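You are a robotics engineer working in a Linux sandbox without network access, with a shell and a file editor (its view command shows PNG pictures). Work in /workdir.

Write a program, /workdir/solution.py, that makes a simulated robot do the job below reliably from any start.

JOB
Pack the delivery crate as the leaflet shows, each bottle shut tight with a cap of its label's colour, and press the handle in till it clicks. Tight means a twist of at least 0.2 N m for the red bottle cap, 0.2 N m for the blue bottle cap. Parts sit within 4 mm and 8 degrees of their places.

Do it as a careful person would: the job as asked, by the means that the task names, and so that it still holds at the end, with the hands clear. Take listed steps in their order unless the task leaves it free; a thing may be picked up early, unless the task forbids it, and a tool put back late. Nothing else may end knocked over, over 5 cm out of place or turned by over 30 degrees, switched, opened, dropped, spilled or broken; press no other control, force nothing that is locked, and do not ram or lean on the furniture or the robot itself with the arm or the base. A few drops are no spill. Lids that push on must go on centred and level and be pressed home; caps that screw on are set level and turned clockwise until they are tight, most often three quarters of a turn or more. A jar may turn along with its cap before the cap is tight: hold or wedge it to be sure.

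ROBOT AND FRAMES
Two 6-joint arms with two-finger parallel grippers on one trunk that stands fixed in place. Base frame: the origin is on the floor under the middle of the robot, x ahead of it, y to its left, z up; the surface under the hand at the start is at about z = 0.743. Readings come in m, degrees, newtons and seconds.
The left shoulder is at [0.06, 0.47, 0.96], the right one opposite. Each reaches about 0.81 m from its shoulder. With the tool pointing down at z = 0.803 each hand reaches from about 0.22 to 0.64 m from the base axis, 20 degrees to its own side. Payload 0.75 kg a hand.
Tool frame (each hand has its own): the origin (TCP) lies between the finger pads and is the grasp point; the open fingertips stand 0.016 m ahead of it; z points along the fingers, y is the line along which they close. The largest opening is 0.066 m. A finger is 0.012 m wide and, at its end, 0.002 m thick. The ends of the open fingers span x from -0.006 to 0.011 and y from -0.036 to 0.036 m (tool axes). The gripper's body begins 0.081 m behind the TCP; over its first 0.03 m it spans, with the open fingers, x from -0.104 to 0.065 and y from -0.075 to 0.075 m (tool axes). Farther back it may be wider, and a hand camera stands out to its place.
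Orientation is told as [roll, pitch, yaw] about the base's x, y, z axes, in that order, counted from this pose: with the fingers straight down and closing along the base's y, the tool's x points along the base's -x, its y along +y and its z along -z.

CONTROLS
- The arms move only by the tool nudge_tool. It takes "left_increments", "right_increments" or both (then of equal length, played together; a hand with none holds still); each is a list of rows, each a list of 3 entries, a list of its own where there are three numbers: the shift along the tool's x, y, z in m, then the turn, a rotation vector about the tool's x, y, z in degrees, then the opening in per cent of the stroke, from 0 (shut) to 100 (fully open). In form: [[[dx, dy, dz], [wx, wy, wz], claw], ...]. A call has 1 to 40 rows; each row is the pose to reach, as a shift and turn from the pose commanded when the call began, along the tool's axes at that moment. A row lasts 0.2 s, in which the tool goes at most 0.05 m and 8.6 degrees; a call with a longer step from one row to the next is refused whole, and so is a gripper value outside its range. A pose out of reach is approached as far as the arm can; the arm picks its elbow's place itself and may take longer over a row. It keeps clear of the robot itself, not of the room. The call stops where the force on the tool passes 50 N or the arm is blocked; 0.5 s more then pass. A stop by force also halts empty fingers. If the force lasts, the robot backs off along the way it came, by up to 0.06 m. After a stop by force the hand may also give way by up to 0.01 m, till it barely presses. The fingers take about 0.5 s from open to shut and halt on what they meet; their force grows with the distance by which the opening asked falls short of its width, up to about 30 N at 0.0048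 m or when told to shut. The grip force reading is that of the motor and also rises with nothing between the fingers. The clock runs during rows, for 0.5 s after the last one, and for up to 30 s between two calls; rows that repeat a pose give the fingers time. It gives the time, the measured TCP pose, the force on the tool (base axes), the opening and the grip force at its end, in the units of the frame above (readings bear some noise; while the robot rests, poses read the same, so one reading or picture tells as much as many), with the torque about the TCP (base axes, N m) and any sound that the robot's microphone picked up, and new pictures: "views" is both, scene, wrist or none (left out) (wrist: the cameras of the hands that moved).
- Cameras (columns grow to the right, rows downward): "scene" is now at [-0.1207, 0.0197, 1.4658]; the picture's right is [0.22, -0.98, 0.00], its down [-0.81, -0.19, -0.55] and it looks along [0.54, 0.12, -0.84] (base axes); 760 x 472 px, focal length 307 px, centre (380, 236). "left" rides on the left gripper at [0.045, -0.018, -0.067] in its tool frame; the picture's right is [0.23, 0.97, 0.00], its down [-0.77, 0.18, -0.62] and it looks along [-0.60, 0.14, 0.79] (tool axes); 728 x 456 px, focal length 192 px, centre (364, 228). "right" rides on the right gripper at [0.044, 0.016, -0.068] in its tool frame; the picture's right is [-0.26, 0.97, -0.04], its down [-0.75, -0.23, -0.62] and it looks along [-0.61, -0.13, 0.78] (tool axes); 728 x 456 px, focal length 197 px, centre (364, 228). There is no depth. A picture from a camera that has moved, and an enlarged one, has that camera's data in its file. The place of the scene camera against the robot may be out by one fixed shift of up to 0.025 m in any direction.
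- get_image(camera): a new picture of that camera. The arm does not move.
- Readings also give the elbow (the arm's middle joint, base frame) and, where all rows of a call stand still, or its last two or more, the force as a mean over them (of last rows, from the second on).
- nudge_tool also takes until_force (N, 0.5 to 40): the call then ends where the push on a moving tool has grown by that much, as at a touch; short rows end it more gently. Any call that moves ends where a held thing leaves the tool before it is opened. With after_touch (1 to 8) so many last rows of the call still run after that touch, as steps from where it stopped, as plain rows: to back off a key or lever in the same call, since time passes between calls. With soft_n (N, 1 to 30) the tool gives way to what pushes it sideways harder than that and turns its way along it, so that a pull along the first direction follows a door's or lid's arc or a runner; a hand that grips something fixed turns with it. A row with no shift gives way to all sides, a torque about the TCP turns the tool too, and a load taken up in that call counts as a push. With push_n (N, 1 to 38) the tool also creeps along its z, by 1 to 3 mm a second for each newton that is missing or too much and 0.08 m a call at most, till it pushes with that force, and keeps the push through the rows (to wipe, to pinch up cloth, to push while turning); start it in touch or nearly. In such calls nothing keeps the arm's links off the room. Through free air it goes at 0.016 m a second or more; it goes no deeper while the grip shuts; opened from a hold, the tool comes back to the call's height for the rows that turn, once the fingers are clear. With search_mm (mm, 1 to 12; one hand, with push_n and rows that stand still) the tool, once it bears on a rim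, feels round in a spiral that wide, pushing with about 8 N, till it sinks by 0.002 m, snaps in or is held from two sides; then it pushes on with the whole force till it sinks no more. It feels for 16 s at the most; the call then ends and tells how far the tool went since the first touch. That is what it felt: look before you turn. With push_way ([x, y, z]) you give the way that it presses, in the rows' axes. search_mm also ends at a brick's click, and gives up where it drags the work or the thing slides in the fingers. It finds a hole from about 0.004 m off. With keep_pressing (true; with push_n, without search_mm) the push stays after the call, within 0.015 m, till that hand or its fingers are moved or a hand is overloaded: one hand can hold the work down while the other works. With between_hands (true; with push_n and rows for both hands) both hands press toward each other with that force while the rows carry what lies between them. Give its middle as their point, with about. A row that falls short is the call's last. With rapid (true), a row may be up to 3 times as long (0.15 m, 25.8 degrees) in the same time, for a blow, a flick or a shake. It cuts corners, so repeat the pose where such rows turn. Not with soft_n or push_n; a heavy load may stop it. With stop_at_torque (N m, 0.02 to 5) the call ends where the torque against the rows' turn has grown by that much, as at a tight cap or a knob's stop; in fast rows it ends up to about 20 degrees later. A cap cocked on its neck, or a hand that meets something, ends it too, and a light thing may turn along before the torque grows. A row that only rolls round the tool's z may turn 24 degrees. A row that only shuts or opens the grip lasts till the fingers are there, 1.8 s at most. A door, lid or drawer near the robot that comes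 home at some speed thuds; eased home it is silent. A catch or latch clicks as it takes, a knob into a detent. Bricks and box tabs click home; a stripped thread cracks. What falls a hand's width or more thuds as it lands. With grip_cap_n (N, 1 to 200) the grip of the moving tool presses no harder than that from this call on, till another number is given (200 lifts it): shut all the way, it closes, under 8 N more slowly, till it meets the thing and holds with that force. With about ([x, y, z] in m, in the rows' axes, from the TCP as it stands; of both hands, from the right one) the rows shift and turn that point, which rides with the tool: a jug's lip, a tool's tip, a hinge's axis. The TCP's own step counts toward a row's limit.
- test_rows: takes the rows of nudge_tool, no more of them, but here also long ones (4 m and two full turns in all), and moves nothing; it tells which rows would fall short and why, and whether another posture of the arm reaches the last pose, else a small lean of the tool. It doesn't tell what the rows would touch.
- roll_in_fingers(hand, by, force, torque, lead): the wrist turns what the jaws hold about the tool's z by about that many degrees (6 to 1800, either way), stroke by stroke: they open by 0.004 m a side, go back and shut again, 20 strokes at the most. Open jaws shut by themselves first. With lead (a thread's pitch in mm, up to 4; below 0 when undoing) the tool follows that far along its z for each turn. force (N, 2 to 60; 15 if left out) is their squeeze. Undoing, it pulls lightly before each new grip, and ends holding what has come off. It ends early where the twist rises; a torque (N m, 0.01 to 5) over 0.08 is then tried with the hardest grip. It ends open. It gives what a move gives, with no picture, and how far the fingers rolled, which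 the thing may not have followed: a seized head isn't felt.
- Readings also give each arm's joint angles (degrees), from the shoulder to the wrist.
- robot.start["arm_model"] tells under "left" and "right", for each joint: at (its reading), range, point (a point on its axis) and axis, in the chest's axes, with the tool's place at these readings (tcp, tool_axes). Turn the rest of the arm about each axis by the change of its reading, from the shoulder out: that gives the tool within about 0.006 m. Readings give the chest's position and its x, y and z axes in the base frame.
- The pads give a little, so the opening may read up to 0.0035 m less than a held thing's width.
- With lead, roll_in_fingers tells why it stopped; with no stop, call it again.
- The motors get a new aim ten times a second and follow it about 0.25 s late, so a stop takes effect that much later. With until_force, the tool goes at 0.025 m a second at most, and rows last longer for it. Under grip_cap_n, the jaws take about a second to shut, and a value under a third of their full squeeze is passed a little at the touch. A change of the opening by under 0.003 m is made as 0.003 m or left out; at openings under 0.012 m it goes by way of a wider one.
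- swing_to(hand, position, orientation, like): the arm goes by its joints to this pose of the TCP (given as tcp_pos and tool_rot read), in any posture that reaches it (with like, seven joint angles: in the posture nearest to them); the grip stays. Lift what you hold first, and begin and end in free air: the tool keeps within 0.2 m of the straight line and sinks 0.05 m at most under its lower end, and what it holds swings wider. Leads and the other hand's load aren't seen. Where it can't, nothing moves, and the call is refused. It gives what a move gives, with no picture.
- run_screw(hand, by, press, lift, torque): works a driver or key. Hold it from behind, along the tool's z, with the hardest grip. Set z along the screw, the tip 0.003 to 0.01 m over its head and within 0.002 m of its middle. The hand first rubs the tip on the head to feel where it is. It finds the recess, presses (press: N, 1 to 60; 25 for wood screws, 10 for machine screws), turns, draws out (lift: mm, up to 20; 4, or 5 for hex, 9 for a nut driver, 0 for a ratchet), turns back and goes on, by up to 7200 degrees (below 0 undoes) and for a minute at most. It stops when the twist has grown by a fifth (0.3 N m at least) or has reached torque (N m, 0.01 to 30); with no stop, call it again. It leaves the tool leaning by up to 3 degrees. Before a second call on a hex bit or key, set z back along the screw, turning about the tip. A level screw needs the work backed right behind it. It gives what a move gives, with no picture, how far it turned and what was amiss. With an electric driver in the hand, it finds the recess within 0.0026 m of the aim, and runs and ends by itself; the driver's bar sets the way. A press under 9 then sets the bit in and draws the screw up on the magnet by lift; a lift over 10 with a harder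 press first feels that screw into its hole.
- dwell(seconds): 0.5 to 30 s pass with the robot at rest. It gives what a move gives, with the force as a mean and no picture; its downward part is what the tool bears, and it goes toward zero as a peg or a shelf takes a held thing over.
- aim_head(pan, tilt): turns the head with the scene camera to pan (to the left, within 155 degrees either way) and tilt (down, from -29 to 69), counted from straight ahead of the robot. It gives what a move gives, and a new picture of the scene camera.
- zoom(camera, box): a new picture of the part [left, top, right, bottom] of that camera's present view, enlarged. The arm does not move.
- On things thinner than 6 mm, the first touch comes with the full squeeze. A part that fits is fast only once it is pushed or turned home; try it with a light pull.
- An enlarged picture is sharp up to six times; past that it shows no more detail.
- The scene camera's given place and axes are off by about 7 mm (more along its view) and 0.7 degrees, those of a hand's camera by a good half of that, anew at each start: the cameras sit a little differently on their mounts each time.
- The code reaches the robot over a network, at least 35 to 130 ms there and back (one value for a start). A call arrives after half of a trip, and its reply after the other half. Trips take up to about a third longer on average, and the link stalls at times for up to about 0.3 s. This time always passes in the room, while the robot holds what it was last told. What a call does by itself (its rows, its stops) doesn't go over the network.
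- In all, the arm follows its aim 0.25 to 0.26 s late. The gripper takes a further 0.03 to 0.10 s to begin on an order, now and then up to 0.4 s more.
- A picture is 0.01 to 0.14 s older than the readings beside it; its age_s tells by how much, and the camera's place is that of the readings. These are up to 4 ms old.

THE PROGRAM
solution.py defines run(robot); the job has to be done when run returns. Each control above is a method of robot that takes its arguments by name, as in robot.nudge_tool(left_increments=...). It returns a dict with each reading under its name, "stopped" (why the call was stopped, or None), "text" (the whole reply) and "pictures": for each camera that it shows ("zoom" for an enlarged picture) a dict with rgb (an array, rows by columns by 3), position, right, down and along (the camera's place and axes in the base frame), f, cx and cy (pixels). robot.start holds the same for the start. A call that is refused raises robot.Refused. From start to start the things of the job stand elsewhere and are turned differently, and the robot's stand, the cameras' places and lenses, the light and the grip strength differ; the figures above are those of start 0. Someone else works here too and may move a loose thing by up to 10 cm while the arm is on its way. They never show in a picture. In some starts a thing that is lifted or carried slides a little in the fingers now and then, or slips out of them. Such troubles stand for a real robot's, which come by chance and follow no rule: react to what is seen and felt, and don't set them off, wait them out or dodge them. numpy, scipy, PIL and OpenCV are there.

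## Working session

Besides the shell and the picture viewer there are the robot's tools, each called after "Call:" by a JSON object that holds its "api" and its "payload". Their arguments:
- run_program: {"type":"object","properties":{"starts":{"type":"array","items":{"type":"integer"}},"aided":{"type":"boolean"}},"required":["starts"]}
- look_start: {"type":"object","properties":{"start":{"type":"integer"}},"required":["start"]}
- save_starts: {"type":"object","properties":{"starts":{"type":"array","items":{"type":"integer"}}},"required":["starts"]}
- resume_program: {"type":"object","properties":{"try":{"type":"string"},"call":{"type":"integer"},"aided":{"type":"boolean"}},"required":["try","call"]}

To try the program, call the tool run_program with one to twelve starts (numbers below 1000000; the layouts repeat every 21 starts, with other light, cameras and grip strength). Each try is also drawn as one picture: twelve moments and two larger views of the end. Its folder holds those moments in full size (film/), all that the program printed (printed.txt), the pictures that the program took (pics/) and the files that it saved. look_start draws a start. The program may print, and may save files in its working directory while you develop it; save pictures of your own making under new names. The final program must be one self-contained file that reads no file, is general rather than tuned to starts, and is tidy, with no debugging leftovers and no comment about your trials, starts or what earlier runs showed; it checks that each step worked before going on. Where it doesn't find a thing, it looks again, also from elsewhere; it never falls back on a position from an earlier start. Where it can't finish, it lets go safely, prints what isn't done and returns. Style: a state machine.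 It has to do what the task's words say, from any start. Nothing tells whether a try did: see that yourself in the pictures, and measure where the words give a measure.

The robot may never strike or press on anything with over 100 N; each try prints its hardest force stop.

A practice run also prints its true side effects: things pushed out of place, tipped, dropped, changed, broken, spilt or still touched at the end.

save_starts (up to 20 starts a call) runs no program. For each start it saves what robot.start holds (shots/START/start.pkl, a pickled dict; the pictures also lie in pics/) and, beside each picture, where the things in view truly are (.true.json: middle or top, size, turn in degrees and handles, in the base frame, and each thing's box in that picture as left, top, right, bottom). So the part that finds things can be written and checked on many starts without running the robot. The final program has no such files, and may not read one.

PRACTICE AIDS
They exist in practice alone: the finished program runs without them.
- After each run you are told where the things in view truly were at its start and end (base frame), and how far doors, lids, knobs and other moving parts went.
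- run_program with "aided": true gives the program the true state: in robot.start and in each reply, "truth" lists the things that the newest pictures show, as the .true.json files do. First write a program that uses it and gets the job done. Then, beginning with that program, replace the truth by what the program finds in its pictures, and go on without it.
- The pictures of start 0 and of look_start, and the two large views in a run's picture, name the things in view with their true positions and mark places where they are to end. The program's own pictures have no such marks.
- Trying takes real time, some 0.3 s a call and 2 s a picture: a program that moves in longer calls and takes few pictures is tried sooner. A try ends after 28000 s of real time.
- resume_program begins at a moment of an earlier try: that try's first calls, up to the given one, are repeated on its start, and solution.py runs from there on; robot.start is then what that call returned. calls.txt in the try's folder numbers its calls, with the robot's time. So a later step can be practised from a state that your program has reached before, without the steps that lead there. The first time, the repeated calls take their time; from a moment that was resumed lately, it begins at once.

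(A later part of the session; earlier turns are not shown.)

```bash
cd /workdir && cat src/geom.py src/models.py src/arms.py
```

```text
import collections
import functools
import itertools
import math
from dataclasses import dataclass, field

import cv2
import numpy as np
from scipy import ndimage
from scipy.spatial import ConvexHull
from scipy.spatial.transform import Rotation

# ---------------------------------------------------------------- geometry

MM = 1e-3
DEG = math.pi / 180
X, Y, Z = np.eye(3)


def unit(v):
    v = np.asarray(v, float)
    return v / np.maximum(np.linalg.norm(v, axis=-1, keepdims=True), 1e-12)


def norm(v):
    return float(np.linalg.norm(v))


def wrap(angle, period=2 * math.pi):
    return (angle + period / 2) % period - period / 2


def rot(vector):
    return cv2.Rodrigues(np.asarray(vector, float))[0]


def rotvec(matrix):
    return Rotation.from_matrix(matrix).as_rotvec()


def pose(position=(0, 0, 0), rotation=None):
    T = np.eye(4)
    T[:3, 3] = position
    if rotation is not None:
        T[:3, :3] = rotation
    return T


def upright(x, y, z, yaw):
    return pose((x, y, z), rot(Z * yaw))


def yaw_of(T):
    return math.atan2(T[1, 0], T[0, 0])


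def lean_of(T):
    return math.acos(min(1.0, max(-1.0, T[2, 2])))


def inverse(T):
    return pose(-T[:3, :3].T @ T[:3, 3], T[:3, :3].T)


def apply(T, points):
    return np.asarray(points, float) @ T[:3, :3].T + T[:3, 3]


def shifted(T, shift):
    return pose(T[:3, 3] + shift, T[:3, :3])


def nudged(T, step):
    """T shifted by step[:3] and turned about its own origin by step[3:], in the outer axes."""
    return pose(T[:3, 3] + step[:3], rot(step[3:]) @ T[:3, :3])


def step_to(A, B):
    """The step for which nudged(A, step) is B."""
    return np.r_[B[:3, 3] - A[:3, 3], rotvec(B[:3, :3] @ A[:3, :3].T)]


# ---------------------------------------------------------------- kinematics

TOOL_DOWN = np.diag([-1.0, 1.0, -1.0])
UPPER_ARM, FOREARM, HAND = 0.30594, 0.300, 0.1997
ELBOW_OFFSET = 11.31 * DEG
JOINT_LOW = np.array([-110, -60, 25, -130, 12, -168]) * DEG
JOINT_HIGH = np.array([110, 68, 170, 130, 122, 168]) * DEG


def tool_pose(position, angles):
    return pose(position, Rotation.from_euler("xyz", angles, degrees=True).as_matrix() @ TOOL_DOWN)


def tool_angles(T):
    return Rotation.from_matrix(T[:3, :3] @ TOOL_DOWN).as_euler("xyz", degrees=True)


def tool_axes(heading, tilt=0.0):
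    """Fingers closing level, pointing down but for a tilt toward the heading."""
    return rot(Z * heading) @ rot(-Y * tilt) @ TOOL_DOWN


def forward(shoulder, q):
    """Tool pose, joint axes and points on them, for joint angles counted as on the right arm."""
    R = rot(Z * q[0])
    side = R[:, 1]
    elbow = shoulder + R @ rot(Y * (q[1] + ELBOW_OFFSET))[:, 2] * UPPER_ARM
    R = R @ rot(Y * (q[1] + q[2]))
    along = R[:, 2]
    wrist = elbow + along * FOREARM
    R = R @ rot(Z * q[3]) @ rot(Y * q[4])
    axes = np.array([Z, side, side, along, R[:, 1], R[:, 2]])
    points = np.array([shoulder, shoulder, elbow, wrist, wrist, wrist])
    return pose(wrist + R[:, 2] * HAND, R @ rot(Z * q[5])), axes, points


def jacobian(shoulder, q):
    T, axes, points = forward(shoulder, q)
    return np.vstack([np.cross(axes, T[:3, 3] - points).T, axes.T])


def joints_for(shoulder, T):
    """Elbow-up joint angles for one or many tool poses; the arm is stretched where they are out of reach."""
    x, y, z = np.moveaxis(T[..., :3, 3] - T[..., :3, 2] * HAND - shoulder, -1, 0)
    bend = np.arccos(np.clip((x * x + y * y + z * z - UPPER_ARM ** 2 - FOREARM ** 2) / (2 * UPPER_ARM * FOREARM), -1, 1))
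    heading = np.arctan2(y, x)
    slope = np.arctan2(np.hypot(x, y), z) + np.arctan2(UPPER_ARM * np.sin(bend), FOREARM + UPPER_ARM * np.cos(bend))

    def turned(u, v, angle):
        cos, sin = np.cos(angle)[..., None], np.sin(angle)[..., None]
        return cos * u + sin * v, cos * v - sin * u

    ahead, side = turned(T[..., 0, :3], T[..., 1, :3], heading)
    along, across = turned(T[..., 2, :3], ahead, slope)
    return np.stack([heading, slope - bend - ELBOW_OFFSET, bend + ELBOW_OFFSET, np.arctan2(side[..., 2], across[..., 2]),
                     np.arccos(np.clip(along[..., 2], -1, 1)), np.arctan2(along[..., 1], -along[..., 0])], axis=-1)


class Linkage:
    """An arm's true geometry: errors of the joints' zeros, of the shoulder's place and of the tool's."""

    SPREAD = np.r_[np.array([0.8, 0.4, 0.4, 2.2, 2, 2.2]) * DEG, np.array([7, 2.5, 1.5, 0.3, 0.3, 0.3]) * MM, [0.15 * DEG] * 3]

    def __init__(self, shoulder):
        self.shoulder, self.errors = np.asarray(shoulder, float), np.zeros(len(self.SPREAD))

    @property
    def base(self):
        return self.shoulder + self.errors[6:9]

    def tool(self, q, errors=None):
        e = self.errors if errors is None else errors
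        return forward(self.shoulder + e[6:9], q + e[:6])[0] @ pose(e[9:12], rot(e[12:]))

    def joints(self, T):
        e = self.errors
        return joints_for(self.base, T @ inverse(pose(e[9:12], rot(e[12:])))) - e[:6]


# ---------------------------------------------------------------- shapes

GREEN, WOOD, RED, BLUE, CYAN, BROWN, GREY, YELLOW, BLACK, DARK, OPAQUE, CLEAR = range(12)


class Solid:
    """A convex piece of one colour, given by its corners in mm.

    OPAQUE pieces only hide what is behind them, CLEAR ones only take up room."""

    def __init__(self, corners, colour, traced=True):
        self.corners = np.asarray(corners, float) * MM
        self.colour = colour
        self.traced = traced and colour < OPAQUE
        self.middle = (self.corners.min(0) + self.corners.max(0)) / 2
        self.radius = np.linalg.norm(self.corners - self.middle, axis=1).max()
        hull = ConvexHull(self.corners)
        planes, face = np.unique(np.round(hull.equations, 6) + 0.0, axis=0, return_inverse=True)
        self.normals, self.offsets = planes[:, :3], -planes[:, 3]
        self.edges = []
        for i, (triangle, others) in enumerate(zip(hull.simplices, hull.neighbors)):
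            for k, j in enumerate(others):
                sides = self.normals[face[i]], self.normals[face[j]]
                if j > i and sides[0] @ sides[1] < 0.99999:
                    self.edges.append((*self.corners[np.delete(triangle, k)], *sides))

    def edge_points(self, spacing):
        """Rows of point, direction of its edge and the normals of the two faces there."""
        rows = []
        for a, b, n1, n2 in self.edges:
            count = max(1, round(norm(b - a) / spacing))
            rows += [(a + (b - a) * (k + 0.5) / count, unit(b - a), n1, n2) for k in range(count)]
        return np.array(rows)


class Shape:
    """A rigid set of solids with its origin in the middle of its foot."""

    def __init__(self, name, solids, symmetry=1, colour=WOOD, mass=0.02):
        self.name, self.solids, self.symmetry, self.colour, self.mass = name, solids, symmetry, colour, mass
        self.corners = np.vstack([s.corners for s in solids])
        self.low, self.high = self.corners.min(0), self.corners.max(0)
        self.middle, self.radius = (self.low + self.high) / 2, norm(self.high - self.low) / 2
        self.normals, self.offsets = np.vstack([s.normals for s in solids]), np.hstack([s.offsets for s in solids])
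        self.core = np.array([s.middle for s in solids])
        self.first_faces = np.cumsum([0] + [len(s.offsets) for s in solids[:-1]])
        traced = [(s.edge_points(2 * MM), s.colour) for s in solids if s.traced]
        self.trace = np.vstack([np.zeros((0, 4, 3))] + [rows for rows, _ in traced])
        self.trace_colour = np.array([colour for rows, colour in traced for _ in rows], int)
        skin = np.vstack([self.corners] + [s.edge_points(5 * MM)[:, 0] for s in solids])
        self.skin = skin[np.unique(np.round(skin / (4 * MM)), axis=0, return_index=True)[1]]


def span(extent):
    return (-extent / 2, extent / 2) if np.isscalar(extent) else extent


def box(x, y, z):
    return list(itertools.product(span(x), span(y), span(z)))


def plate(x, y, z):
    return list(itertools.product(span(x), span(y), [z]))


def ring(diameter, z, sides=40):
    return [(diameter / 2 * math.cos(a), diameter / 2 * math.sin(a), z)
            for a in np.arange(sides) * 2 * math.pi / sides]


def rounded_square(side, radius, z):
    core = side / 2 - radius
    return [(i * (core + radius * math.cos(a)), j * (core + radius * math.sin(a)), z)
            for i in (-1, 1) for j in (-1, 1) for a in np.linspace(0, math.pi / 2, 6)]


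FLOOR, RIM = 10, 64.2


def crate_shape():
    wall = (FLOOR, RIM)
    solids = [Solid(box(173.8, 139.8, (0, FLOOR)), WOOD)]
    for s, colour in ((-1, RED), (1, BLUE)):
        solids += [Solid(box(159.6, (62.3 * s, 69.9 * s), wall), WOOD),
                   Solid(box(27.2, (58.5 * s, 62.3 * s), wall), WOOD),
                   Solid(box((79.8 * s, 86.9 * s), 139.8, wall), colour),
                   Solid(box((97 * s, 101 * s), 29, (24, 57)), OPAQUE)]
        for t in (-1, 1):
            solids += [Solid(box((75.8 * s, 79.8 * s), (3.4 * t, 62.3 * t), wall), colour),
                       Solid(box((20.3 * t, 75.8 * t), (58.5 * s, 62.3 * s), wall), WOOD),
                       Solid(box((86.9 * s, 97 * s), (10.6 * t, 14.5 * t), (24, 57)), OPAQUE)]
    return Shape("crate", solids)


def bottle_shape(name, label, drink):
    def body(side, *heights):
        return [corner for z in heights for corner in rounded_square(side, 8.3, z)]

    return Shape(name, [Solid(body(51, 3.5, 55), drink), Solid(body(53.7, 55, 92.1), label),
                        Solid(body(53.8, 92.1) + ring(47, 107, 16) + ring(36, 115, 16), drink, traced=False),
                        Solid(body(53.7, 0, 55), CLEAR),
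                        Solid(ring(30, 115, 16) + ring(30, 137.7, 16), CLEAR)], symmetry=4, colour=label, mass=0.265)


def cap_shape(name, colour):
    return Shape(name, [Solid(ring(35.4, 0) + ring(35.4, 16.1), colour)], symmetry=0, colour=colour)


def handle_shape():
    bar = [(x, y, 161.3 + z) for x in (-87.6, 87.6) for y, z, _ in ring(19.7, 0, 24)]
    legs = [Solid(box((87.6 * s, 96.1 * s), 19.6, (0.6, 174)), WOOD) for s in (-1, 1)]
    return Shape("handle", legs + [Solid(bar, BROWN)], symmetry=2)


def finger_shape(s):
    """The finger on the side s of the tool's y, with the jaws shut."""
    tip = plate((-1.8, 8.0), (0.1 * s, 1.7 * s), 16)
    waist = plate((-17.7, 16.9), (4.5 * s, 21.6 * s), -28.6)
    root = plate((-27.6, 34.4), (5 * s, 30 * s), -52)
    return Shape("finger", [Solid(tip + waist, BLACK), Solid(waist + root, OPAQUE),
                            Solid(root + plate((-30, 29), (6 * s, 30 * s), -84), OPAQUE)])


CRATE = crate_shape()
LONG_DIVIDER = Shape("long divider", [Solid(box(157.6, 6, (0, 23.7)), WOOD), Solid(box(27.1, 6, (23.7, 48)), WOOD)]
                     + [Solid(box((20.4 * s, 78.8 * s), 6, (23.7, 48)), WOOD) for s in (-1, 1)], symmetry=2)
SHORT_DIVIDER = Shape("short divider", [Solid(box(123.6, 6, (24.1, 48)), WOOD)]
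                      + [Solid(box((3.4 * s, 61.8 * s), 6, (0, 24.1)), WOOD) for s in (-1, 1)], symmetry=2)
DIVIDERS = LONG_DIVIDER, SHORT_DIVIDER
STAND = Shape("stand", [Solid(box(80, 103.6, (0, 5.5)), WOOD)]
              + [Solid(box(80, (y + 3.8 * s, y + 11.6 * s), (5.5, 18.8)), WOOD) for y in (-40, 0, 40) for s in (-1, 1)],
              symmetry=2)
ICE_PACK = Shape("ice pack", [Solid(box(53.6, 25.6, (0, 85.7)) + plate(47.8, 20, 89.3), CYAN),
                              Solid(ring(12, 89.3, 12) + ring(12, 96, 12), OPAQUE)], symmetry=2, colour=CYAN)
BOTTLE = {RED: bottle_shape("red bottle", RED, DARK), BLUE: bottle_shape("blue bottle", BLUE, WOOD)}
CAP = {RED: cap_shape("red cap", RED), BLUE: cap_shape("blue cap", BLUE)}
HANDLE = handle_shape()
FINGERS = {s: finger_shape(s) for s in (-1, 1)}
PALM = Shape("palm", [Solid(box((-32, 36), 156, (-118, -80)), OPAQUE),
                      Solid(box((-108, -30), 50, (-152, -94)), OPAQUE),
                      Solid(box((-34, 24), 60, (-225, -118)), OPAQUE)])
LENS_HOUSING = Shape("camera", [Solid(box(22, 22, (-24, -1)), OPAQUE)])
LIMB = Shape("limb", [Solid(box(64, 80, (-20, 320)), OPAQUE)])
PLATFORM = Shape("platform", [Solid(box((-300, 170), 1160, (800, 840)), OPAQUE)])


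# ---------------------------------------------------------------- the robot

STROKE = 0.066
PAD, TIP = np.array([[2.7, 0, 9], [2.7, 0, 16]]) * MM
JOINT_GIVE = np.array([0, 0.24, 0.272, 0.72, 0.72, 0]) * DEG
JOINT_FRICTION = np.array([0.23, 0.19, 0.27, 0.09, 0.14, 0.2]) * DEG
LOAD_FRICTION = np.array([0, 0.117, 0.112, 0, 0, 0]) * DEG


class Setback(Exception):
    """A step did not go as planned."""


def line_between(A, B, stride, turn=5 * DEG):
    """Poses from A (left out) to B, no more than stride and turn apart."""
    step = step_to(A, B)
    count = math.ceil(max(norm(step[:3]) / stride, norm(step[3:]) / turn, 1))
    return [nudged(A, step * k / count) for k in range(1, count + 1)]


class Arm:
    """One arm: where its hand truly is, and moves that make up for the joints' give and friction."""

    def __init__(self, rig, side, start):
        self.rig, self.side = rig, side
        self.shoulder = np.add(start["chest position"], start["arm_model"][side]["point"][1])
        self.linkage, self.trim = Linkage(self.shoulder), np.eye(4)
        self.load = self.commanded = None
        self.opening = STROKE
        self.mount = self.told_mount = inverse(self.pose_in(start)) @ camera_pose(start["pictures"][side])
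        inward = -np.sign(self.shoulder[1])
        self.home = joints_for(self.shoulder, pose(self.shoulder + (0.28, 0.08 * inward, 0.13), tool_axes(60 * DEG * inward, 42 * DEG)))
        self.read(start)

    def pose_in(self, reply):
        return tool_pose(reply[self.side + "_tcp_pos"], reply[self.side + "_tool_rot"])

    def read(self, reply):
        self.width, self.posture = reply[self.side + "_grip_width"], reply[self.side + "_joint angles"]
        self.force, self.moment = (np.array(reply[self.side + name]) for name in ("_ft_force", "_moment"))
        self.note_pose(self.pose_in(reply))

    def note_pose(self, reading):
        """New frames for the hand and its camera; earlier pictures keep the old ones."""
        self.q = joints_for(self.shoulder, reading)
        self.hand = Frame(self.tool(self.q))
        self.eye = Frame(self.mount, self.hand)
        if self.load:
            self.load.parent = self.hand

    @property
    def twist(self):
        """The torque against a clockwise turn about the upright, as the wrist's last joint feels it."""
        along = forward(self.shoulder, self.q)[0][:3, 2]
        return self.moment @ along / along[2]

    @property
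    def at_home(self):
        return np.abs(self.q - self.home).max() < 3 * DEG

    def tool(self, q):
        return self.linkage.tool(q) @ self.trim

    def joints(self, T):
        return self.linkage.joints(T @ inverse(self.trim))

    def gripper(self, hand, width):
        return ([Body(FINGERS[s], pose(Y * s * width / 2), hand) for s in (-1, 1)]
                + [Body(PALM, np.eye(4), hand), Body(LENS_HOUSING, self.mount, hand)])

    def limbs(self, q):
        _, axes, points = forward(self.linkage.base, q + self.linkage.errors[:6])
        ways = unit(points[2:4] - points[1:3])
        return [Body(LIMB, pose(joint, np.c_[np.cross(axes[1], way), axes[1], way])) for joint, way in zip(points[1:3], ways)]

    def parts(self):
        return self.gripper(self.hand, self.width) + self.limbs(self.q)

    def aim(self, q, ways=0, press=0.0):
        """The pose to command so that joints which move those ways come to rest at q, pressing down with so many newtons."""
        T, axes, points = forward(self.shoulder, q)
        carried = (self.load.shape.mass if self.load else 0) - press / 9.81
        masses = ((1, 0.50, 0.3 * points[1] + 0.7 * points[2]), (2, 0.46, 0.38 * points[2] + 0.62 * points[3]),
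                  (5, 0.47, points[3] + 0.095 * T[:3, 2]), (5, carried, apply(T, PAD)))
        torque = sum(9.81 * mass * (np.cross(Z, place - points) * axes).sum(1) * (np.arange(6) <= last)
                     for last, mass, place in masses)
        friction = JOINT_FRICTION + LOAD_FRICTION * np.abs(torque)
        return forward(self.shoulder, q - JOINT_GIVE * torque + friction * ways)[0]

    def relax(self):
        """Command the pose where the arm is, so that it presses on nothing and its command is known."""
        aim = self.aim(self.q)
        self.rig.call("swing_to", hand=self.side, position=aim[:3, 3].tolist(), orientation=tool_angles(aim).tolist(), like=list(self.posture))
        self.commanded = aim

    def send(self, aims, **options):
        """Command these poses, a row each. Gives the last reply."""
        if self.commanded is None:
            self.relax()
        aims = [T for A, B in zip([self.commanded] + aims, aims) for T in line_between(A, B, 0.048, 8.3 * DEG)]
        for part in np.array_split(np.array(aims), math.ceil(len(aims) / 28)):
            steps = [step_to(np.eye(4), inverse(self.commanded) @ T) for T in part]
            claw = float(np.clip(100 * self.opening / STROKE, 0, 100))
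            rows = [[step[:3].round(6).tolist(), (step[3:] / DEG).round(4).tolist(), claw] for step in steps]
            reply = self.rig.call("nudge_tool", **{self.side + "_increments": rows}, **options)
            self.commanded = None if reply["stopped"] else part[-1]
            if reply["stopped"]:
                raise Setback(f"the {self.side} arm was stopped: {reply['stopped']}")
        return reply

    def follow(self, path, press=0.0, **options):
        """Go through these joint angles, a row each, while the downward push grows to press."""
        aims, ways, turning = [], np.zeros(6), self.q
        for k, q in enumerate(path, 1):
            moved = (np.abs(q - turning) > 0.06 * DEG) | ((q - turning) * ways > 0)
            ways, turning = np.where(moved, np.sign(q - turning), ways), np.where(moved, q, turning)
            aims.append(self.aim(q, ways, press * k / len(path)))
        return self.send(aims, **options)

    def glide(self, *poses, speed=0.1, **options):
        """Move the hand along straight lines through these poses."""
        line = [T for A, B in zip((self.hand.T,) + poses, poses) for T in line_between(A, B, 0.2 * speed)]
        return self.follow([self.joints(T) for T in line], **options)

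    def sweep(self, start, end, stride=0.035):
        """Joint angles from start (left out) to end, about a stride of the hand apart."""
        steps = [jacobian(self.shoulder, start + (end - start) * t) @ (end - start) for t in (0, 0.5, 1)]
        count = math.ceil(max(max(norm(step[:3]), 0.33 * norm(step[3:])) for step in steps) / stride + 1e-6)
        return [start + (end - start) * k / count for k in range(1, count + 1)]

    def swing(self, start, end, stride=0.035):
        """Like sweep, but the wrist rises plumb and the hand turns about the upright; None where the joints cannot."""
        A, B = self.tool(start), self.tool(end)
        wrists = [apply(T, -HAND * Z) - self.shoulder for T in (A, B)]
        first, last = (np.array([math.hypot(x, y), math.atan2(y, x), z]) for x, y, z in wrists)
        _, _, z, w = Rotation.from_matrix(B[:3, :3] @ A[:3, :3].T).as_quat()
        rough = (end - start) @ (1, 0, 0, 0, 0, -1)
        turn = rough + wrap(2 * math.atan2(z, w) - rough)
        tip = rotvec(rot(-Z * turn) @ B[:3, :3] @ A[:3, :3].T)
        poses = []
        for share in np.linspace(0, 1, len(self.sweep(start, end, stride)) + 1):
            radius, heading, height = first + (last - first) * share
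            R = rot(Z * turn * share) @ rot(tip * share) @ A[:3, :3]
            poses.append(pose(self.shoulder + rot(Z * heading) @ (radius, 0, height) + R[:, 2] * HAND, R))
        path = self.joints(np.array(poses))
        within = np.all((path > JOINT_LOW - 4 * DEG) & (path < JOINT_HIGH + 4 * DEG))
        return list(path[1:]) if within and np.abs(np.diff(path, axis=0)).max() < 12 * stride else None

    def set_jaws(self, opening):
        self.opening = opening
        if self.commanded is None:
            self.relax()
        self.send([self.commanded] * 2)
        return self.width

    def lean(self, force):
        self.send([self.aim(self.q, 0, force)] * 2)


class Rig:
    """The robot: its two arms and three cameras."""

    def __init__(self, robot):
        self.robot = robot
        self.left, self.right = self.arms = [Arm(self, side, robot.start) for side in ("left", "right")]
        self.platform = Body(PLATFORM, np.eye(4))
        self.lenses = dict(robot.start["pictures"])
        self.head = Frame(camera_pose(self.lenses["scene"]))
        self.gains = dict.fromkeys(self.lenses, np.ones(3))
        self.settled, self.clicked = True, False

    def call(self, control, **arguments):
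        try:
            reply = getattr(self.robot, control)(**arguments)
        except self.robot.Refused as refusal:
            raise Setback(f"{control} was refused: {refusal}") from refusal
        self.settled = control not in ("nudge_tool", "swing_to", "aim_head")
        self.clicked |= any(sound in str(reply.get("heard")) for sound in ("snap", "click"))
        if "left_tcp_pos" in reply:
            for arm in self.arms:
                arm.read(reply)
        return reply

    def other(self, arm):
        return self.right if arm is self.left else self.left

    def parts(self):
        return self.left.parts() + self.right.parts() + [self.platform]

    def aim_head(self, pan, tilt):
        self.lenses["scene"] = self.call("aim_head", pan=pan, tilt=tilt)["pictures"]["scene"]
        self.head = Frame(camera_pose(self.lenses["scene"]))

    def eye(self, arm):
        return arm.eye if arm else self.head

    def shoot(self, arm=None, box=None):
        """A new picture from an arm's camera, else the scene camera's; of a part of its view, if a box is given."""
        camera = arm.side if arm else "scene"
        if not self.settled:
            self.call("dwell", seconds=0.5)
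        if box is None:
            data = self.call("get_image", camera=camera)["pictures"][camera]
        else:
            data = self.call("zoom", camera=camera, box=[int(v) for v in box])["pictures"]["zoom"]
        if arm:
            arm.note_pose(camera_pose(data) @ inverse(arm.told_mount))
        return Picture(data, self.eye(arm), self.gains[camera], self.parts())

    def balance(self, arm, table):
        camera = arm.side if arm else "scene"
        self.gains[camera] = self.gains[camera] * self.shoot(arm).colour_cast(table)

    def box_around(self, points, arm=None, most=6.0):
        """The part of a camera's view that holds these points."""
        lens = self.lenses[arm.side if arm else "scene"]
        size, local = np.array(lens["rgb"].shape[1::-1]), apply(inverse(self.eye(arm).pose), points)
        pixels = np.clip(size / 2 + lens["f"] * local[:, :2] / np.maximum(local[:, 2:], 1e-3), 0, size)
        half = size / 2 * np.clip((np.ptp(pixels, axis=0) / size).max(), 1 / most, 1)
        middle = np.clip((pixels.min(0) + pixels.max(0)) / 2, half, size - half)
        return np.r_[middle - half, middle + half]
```

```bash
cd /workdir && cat src/workplace.py
```

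```text
# ---------------------------------------------------------------- the workplace

WORK_SPACE = np.array(list(itertools.product((0.19, 0.75), (-0.40, 0.55), (0.73, 0.88))))
# Where the left hand looks around (the right one mirrors it): x, y, z, heading and tilt.
LOOKOUTS = ((0.30, 0.42, 1.02, -35, 0), (0.44, 0.38, 1.00, -105, 0), (0.45, 0.14, 1.00, -140, 0),
            (0.40, 0.04, 1.02, -40, 35), (0.29, 0.06, 1.00, 55, 0), (0.24, 0.24, 1.00, -10, 12))
GROUND_GRID = np.stack(np.meshgrid(np.arange(0, 96), np.arange(-75, 76), indexing="ij"), axis=-1) * 0.01
UPRIGHT, ON_FACE, ON_SIDE = np.eye(3), rot(X * math.pi / 2), rot(Y * math.pi / 2)
FALLEN = {ICE_PACK: [ON_FACE, ON_SIDE], LONG_DIVIDER: [ON_FACE], SHORT_DIVIDER: [ON_FACE], CAP[RED]: [ON_SIDE], CAP[BLUE]: [ON_SIDE]}
LANDMARKS = {HANDLE: 1, ICE_PACK: 2, BOTTLE[BLUE]: 2, BOTTLE[RED]: 2, CAP[RED]: 2, CAP[BLUE]: 2}
KIT = {CRATE: 1, **LANDMARKS, LONG_DIVIDER: 1, SHORT_DIVIDER: 2, STAND: 1}


class Workplace:
    """What stands where on the table, as the cameras tell it."""

    def __init__(self, rig):
        self.rig, self.table, self.crate, self.things = rig, Frame(pose(Z * 0.74)), None, []
        self.top = self.ground = None

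    def overview(self):
        """The scene camera's picture of the whole work space, and its four quarters enlarged."""
        box = self.rig.box_around(WORK_SPACE)
        size = (box[2:] - box[:2]) * 0.54
        corners = itertools.product(*zip(box[:2], box[2:] - size))
        return self.rig.shoot(box=box), [self.rig.shoot(box=np.r_[corner, corner + size]) for corner in corners]

    def tour(self, arm):
        """Take the hand from lookout to lookout, with a picture from each."""
        side = np.sign(arm.shoulder[1])
        for x, y, z, heading, tilt in LOOKOUTS:
            T = pose((x, y * side, z), tool_axes(heading * side * DEG, tilt * DEG))
            arm.follow(arm.sweep(arm.q, joints_for(arm.shoulder, T)))
            yield self.rig.shoot(arm), arm.q
        arm.follow(arm.sweep(arm.q, arm.home))

    def survey(self):
        """Find everything, and learn how the cameras and arms truly stand."""
        rig = self.rig
        rig.aim_head(5, 50)
        for arm in [None] + rig.arms:
            rig.balance(arm, self.table.T[2, 3])
        overview, tiles = self.overview()
        self.learn(overview, tiles, {arm: list(self.tour(arm)) for arm in rig.arms})

    def learn(self, overview, tiles, tours):
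        self.find_crate(overview, tiles)
        for shape in LANDMARKS:
            self.find(shape, overview, tiles, least=0.6)
        views = self.calibrate(tiles, tours)
        self.things = [t for t in self.things if t is self.crate or support(t, sharpest(views, t.middle), self.things)[0] > 0.4]
        for view in [overview] + views:
            for shape in KIT:
                self.find(shape, view, tiles + views)
        for thing in [thing for thing in self.things if thing.shape in DIVIDERS]:
            self.things.remove(thing)
            self.find(thing.shape, overview, tiles + views, support(thing, sharpest(tiles + views, thing.middle), self.things)[0])
            self.things += [thing] * (KIT[thing.shape] - len(self.all_of(thing.shape)))
        self.map_ground([overview] + views)
        return views

    def find_crate(self, view, pictures):
        crates = [crate for _, crate in hunt(CRATE, UPRIGHT, 1.0, self.table, view, pictures, [])[:3]]
        for crate in crates:
            fit(pictures, [crate], [Unknown(crate, sliding(0.01, 6 * DEG)), UnknownScale([crate], 0.05)], [], (8, 6, 4, 3, 2, 1))
        crates = [crate for crate in crates if support(crate, pictures, [])[0] > 0.5]
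        if not crates:
            raise Setback("the crate is not in sight")
        self.crate = max(crates, key=lambda crate: support(crate, pictures, [])[0])
        self.things = [self.crate]

    def all_of(self, shape):
        return [thing for thing in self.things if thing.shape is shape]

    def missing(self):
        return [shape for shape, count in KIT.items() if len(self.all_of(shape)) < count]

    def find(self, shape, view, pictures, least=0.45, fallen=False):
        """Add the missing things of a shape that the view leads to."""
        rests = [ON_FACE if shape is HANDLE else UPRIGHT] + FALLEN.get(shape, []) * fallen
        while shape in self.missing():
            found = [item for rest in rests for item in hunt(shape, rest, self.crate.scale, self.table, view, pictures, self.things)]
            found = [(share, body) for share, body in found if share > least and self.has_room(body)]
            if not found:
                return
            self.things.append(max(found, key=lambda item: item[0])[1])

    def take_stock(self):
        """Check that the things on the table stand where they stood, and strike off those that are gone."""
        rig = self.rig
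        views = [rig.shoot(box=rig.box_around(WORK_SPACE))] + [self.steadied(rig.shoot(arm)) for arm in rig.arms]
        for thing in [thing for thing in self.things if thing.parent is self.table]:
            share, length = support(thing, views, self.things)
            if length > 30 and share < 0.55 and self.refit(thing, sliding(4 * MM, 3 * DEG), views) < 0.55:
                if thing is self.crate:
                    self.refit(thing, sliding(0.02, 5 * DEG), views)
                else:
                    self.things.remove(thing)

    def search(self, farther):
        """Seek the missing things from where the cameras are, or farther, from the lookouts."""
        overview, tiles = self.overview()
        tours = [self.tour(arm) if farther else [(self.rig.shoot(arm), arm.q)] for arm in self.rig.arms]
        views = [self.steadied(view) for tour in tours for view, _ in tour]
        for least, view, shape in itertools.product((0.7, 0.5)[:1 + farther], [overview] + views, self.missing()):
            self.find(shape, view, tiles + views, least, fallen=True)

    def steadied(self, view):
        """A hand's view, with the hand fitted to the things that it shows."""
        things = [thing for thing in self.things if thing.rides_on(self.table)]
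        fit([view], things, [Unknown(view.eye.parent, loose(1.2 * MM, 0.25 * DEG))], self.things, (4, 2, 1), 100)
        return view

    def has_room(self, body):
        return not any(body.overlaps(thing) for thing in self.things if {thing.shape, body.shape} - set(DIVIDERS) != {STAND})

    def locate_camera(self, arm, views):
        """Find the hand camera's place from the fingers, which alone stay sharp in a blend of its views."""
        blend = {**self.rig.lenses[arm.side], "rgb": np.mean([view.rgb / view.level for view in views], axis=0) * 130}
        picture, fingers = Picture(blend, arm.eye, 1, []), arm.parts()[:2]
        seek(arm.eye, loose(3 * MM, 0), [picture], fingers, fingers)
        fit([picture], fingers, [Unknown(arm.eye, loose(4 * MM, 0.2 * DEG))], fingers, (4, 2, 1, 1))
        arm.mount = arm.eye.T
        for view in views:
            view.eye.T = arm.mount

    def agreement(self, picture):
        outlines = [Outline(thing, picture, self.things, 150) for thing in self.things]
        return sum(o.agreement() * o.length for o in outlines) / (sum(o.length for o in outlines) + 20)

    def align(self, view):
        """Move a view's hand till the things lie where the view shows them; tells whether they do."""
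        hand, start = view.eye.parent, view.eye.parent.T
        for shift, count in ((0.012, 1200), (0.02, 4000)):
            hand.T = start
            seek(hand, loose(shift, 3 * DEG), [view], self.things, self.things, count, apply(start, -HAND * Z))
            fit([view], self.things, [Unknown(hand, loose(0.015, 3 * DEG))], self.things, (6, 4, 2, 1), 150)
            if self.agreement(view) > 0.5:
                return True
        return False

    def calibrate(self, tiles, tours):
        """Fit the arms' errors, the scene camera, the table and the things to all views at once."""
        rig, views, linkages, offsets = self.rig, [], [], []
        for arm, tour in tours.items():
            self.locate_camera(arm, [view for view, _ in tour])
            tour = [(view, q) for view, q in tour if self.align(view)]
            if len(tour) < 3:
                raise Setback(f"the {arm.side} hand's views do not match the scene")
            views += [view for view, _ in tour]
            linkages.append(UnknownLinkage(arm.linkage, [(view.eye.parent, q) for view, q in tour]))
            offsets += [apply(arm.tool(q), -HAND * Z) - apply(view.eye.parent.T, -HAND * Z) for view, q in tour]
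        for frame in [rig.head, self.table] + [view.eye.parent for view in views]:
            frame.T = shifted(frame.T, np.median(offsets, axis=0))
        for linkage in linkages:
            linkage.follow_hands()
        wobbles = [Unknown(view.eye, loose(0.4 * MM, 0.1 * DEG)) for view in views]
        for reaches in ((8, 6, 4), (3, 2, 1, 1)):
            unknowns = [Unknown(rig.head, loose(0.015, 1 * DEG)), Unknown(self.table, np.r_[0.01 * Z, 0, 0, 0]),
                        UnknownScale(self.things, 0.02)] + [Unknown(thing, sliding(5 * MM, 3 * DEG)) for thing in self.things]
            fit(tiles + views, self.things, unknowns + linkages + wobbles, self.things, reaches, 120)
        for arm in rig.arms:
            arm.hand.T = arm.tool(arm.q)
        return views

    def map_ground(self, views):
        """Note how high the strange things reach: those that hide the table and are no part of the kit."""
        def sights(places, height):
            points = np.c_[places, np.full(len(places), self.table.T[2, 3] + height)]
            green, strange = np.zeros((2, len(points)), int)
            for view in views:
                eye, (pixels, depth) = view.eye.pose[:3, 3], view.project(points)
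                rows = np.flatnonzero(view.contains(pixels) & (depth > 0.05) & (unit(points - eye)[:, 2] < -0.3))
                rows = rows[cast(eye, points[rows] - eye, self.things + view.robot_parts)[1] < 0]
                off_green = view.outside_of(GREEN, pixels[rows])
                green[rows] += off_green < -1
                strange[rows] += off_green > 1
            return green, strange

        places = GROUND_GRID.reshape(-1, 2)
        green, strange = sights(places, 0)
        self.top = ndimage.binary_fill_holes(ndimage.binary_opening(green.reshape(GROUND_GRID.shape[:2]) > 0))
        beyond_edge = self.top.cumsum(0).ravel() > 0
        covered = np.flatnonzero((strange > 4 * green) & (beyond_edge | (np.abs(places[:, 1]) > 0.58)))
        heights = np.zeros(len(places))
        for height in np.arange(0.015, 0.3, 0.015):
            heights[covered] = height
            green, strange = sights(places[covered], height)
            covered = covered[strange > 6 * green]
        self.ground = ndimage.grey_opening(heights.reshape(self.top.shape), 3)

    def cells(self, points):
        return np.round((points[..., :2] - GROUND_GRID[0, 0]) / 0.01).astype(np.int32).clip(0, np.array(self.ground.shape, np.int32) - 1)

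    def above_ground(self, points):
        return points[:, 2] - self.table.T[2, 3] - self.ground[tuple(self.cells(points).T)]

    def free_spots(self, thing, point, around, count=150):
        """Some frames in which a thing could rest on the table as it does now, with a point of it around there; and how crowded each is."""
        taken = np.uint8(~self.top | (self.ground > 0) | (GROUND_GRID[..., 0] < 0.2))
        for other in self.things:
            if other is not thing:
                cv2.fillConvexPoly(taken, cv2.convexHull(self.cells(other.skin)[:, ::-1].copy()), 1)
        room, random = ndimage.distance_transform_edt(1 - taken) * 0.01, np.random.default_rng(0)
        rest, spots, rooms = self.laid_down(thing), [], []
        rest = shifted(rest, -apply(rest, point * thing.scale) * (1, 1, 0))
        for x, y, yaw in random.normal((*around, 0), (0.09, 0.1, 9), (8000, 3)):
            T = upright(x, y, 0, yaw) @ rest
            gap = room[tuple(self.cells(apply(T, thing.shape.skin[::3] * thing.scale)).T)].min()
            if gap > 0.015 and len(spots) < count:
                spots.append(Frame(inverse(self.table.T) @ T, self.table))
                rooms.append(gap)
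        return spots, 3 * np.exp(-np.array(rooms) / 0.025)

    def crate_shifts(self):
        """The frames that the crate can be pushed to, none of them far."""
        spots = []
        for heading in range(0, 360, 20):
            for distance in (0.01, 0.02, 0.03, 0.04):
                moved = Body(CRATE, shifted(self.crate.T, rot(Z * heading * DEG) @ X * distance), self.table, self.crate.scale)
                if min(moved.gap(thing) for thing in self.obstacles(self.crate)) < 8 * MM:
                    break
                spots.append(moved)
        return spots

    def laid_down(self, thing):
        """The nearest pose in which a thing rests flat on the table."""
        T = thing.pose
        k = np.abs(T[2, :3]).argmax()
        up = T[:3, k] * np.sign(T[2, k])
        R = rot(unit(np.cross(up, Z)) * math.acos(min(1.0, up[2]))) @ T[:3, :3]
        x, y, _ = thing.middle - R @ thing.shape.middle * thing.scale
        return pose((x, y, self.table.T[2, 3] - (thing.shape.corners @ R[2]).min() * thing.scale), R)

    def clearance(self, movers, obstacles, far=0.02):
        """The least gap between some bodies and the obstacles or the ground."""
        gaps = [self.above_ground(mover.skin).min() for mover in movers]
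        middles, radii = np.array([o.middle for o in obstacles]), np.array([o.radius for o in obstacles])
        for mover in movers if min(gaps) > 0 else ():
            near = np.linalg.norm(middles - mover.middle, axis=1) < radii + mover.radius + far
            gaps += [mover.gap(obstacle, far) for obstacle in itertools.compress(obstacles, near)]
        return min(gaps + [far])

    def obstacles(self, *ignored):
        return [thing for thing in self.things if thing not in ignored] + [self.rig.platform]

    def look(self, arm, *things):
        """Pictures from the hand's camera, and from the two other cameras enlarged on these things."""
        points = np.vstack([thing.point(thing.shape.corners) + 0.02 * way for thing in things for way in (X, -X, Y, -Y)])
        watchers = None, self.rig.other(arm)
        return [self.rig.shoot(w, self.rig.box_around(points, w)) for w in watchers] + [self.rig.shoot(arm)]

    def freedom(self, thing, spread):
        """A spread in base axes and its pivot; that of a held thing is given in its hand's axes, about the pads."""
        for arm in self.rig.arms:
            if thing is arm.load:
                return np.kron(np.eye(2), arm.hand.T[:3, :3]) * spread, apply(arm.hand.T, PAD)
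        return np.diag(spread), thing.middle

    def refit(self, thing, spread, pictures):
        """Fit a thing to the pictures, seeking it farther around if need be. Gives how well they bear it out."""
        def rated(handicap):
            share, length = support(thing, pictures, self.things)
            return share - handicap * (1 + 60 / (length + 1)), share, thing.T

        trials = [rated(0.01)]
        fit(pictures, [thing], [Unknown(thing, *self.freedom(thing, spread))], self.things, (4, 2, 1, 1), 250)
        trials.append(rated(0))
        if trials[-1][1] < 0.7:
            thing.T = trials[0][2]
            wide, pivot = self.freedom(thing, 2.5 * spread)
            seek(thing, wide, pictures, [thing], self.things, 800, pivot)
            fit(pictures, [thing], [Unknown(thing, *self.freedom(thing, spread))], self.things, (3, 2, 1), 250)
            trials.append(rated(0.08))
        _, share, thing.T = max(trials, key=lambda trial: trial[0])
        return share

    def sight(self, arm, thing, spread, *beside):
        """Look at a thing: fit the hands to the things around it, then the thing itself. Gives how well it shows."""
        pictures = self.look(arm, thing, *beside)
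        around = [other for other in self.things if other is not thing and other.rides_on(self.table) and other.shape not in DIVIDERS]
        around = sorted(around, key=lambda other: norm(other.middle - thing.middle) - 2 * other.radius)[:6]
        unknowns = [Unknown(picture.eye.parent, loose(1.2 * MM, 0.25 * DEG)) for picture in pictures if picture.eye.parent]
        unknowns += [Unknown(other, sliding(2 * MM, 1 * DEG) if other in beside else sliding(0.4 * MM, 0.4 * DEG))
                     for other in around if other.parent is self.table]
        fit(pictures, around, unknowns, self.things, (4, 2, 1, 1), 200)
        arm.trim = inverse(arm.linkage.tool(arm.q)) @ arm.hand.T
        return self.refit(thing, spread, pictures)
```

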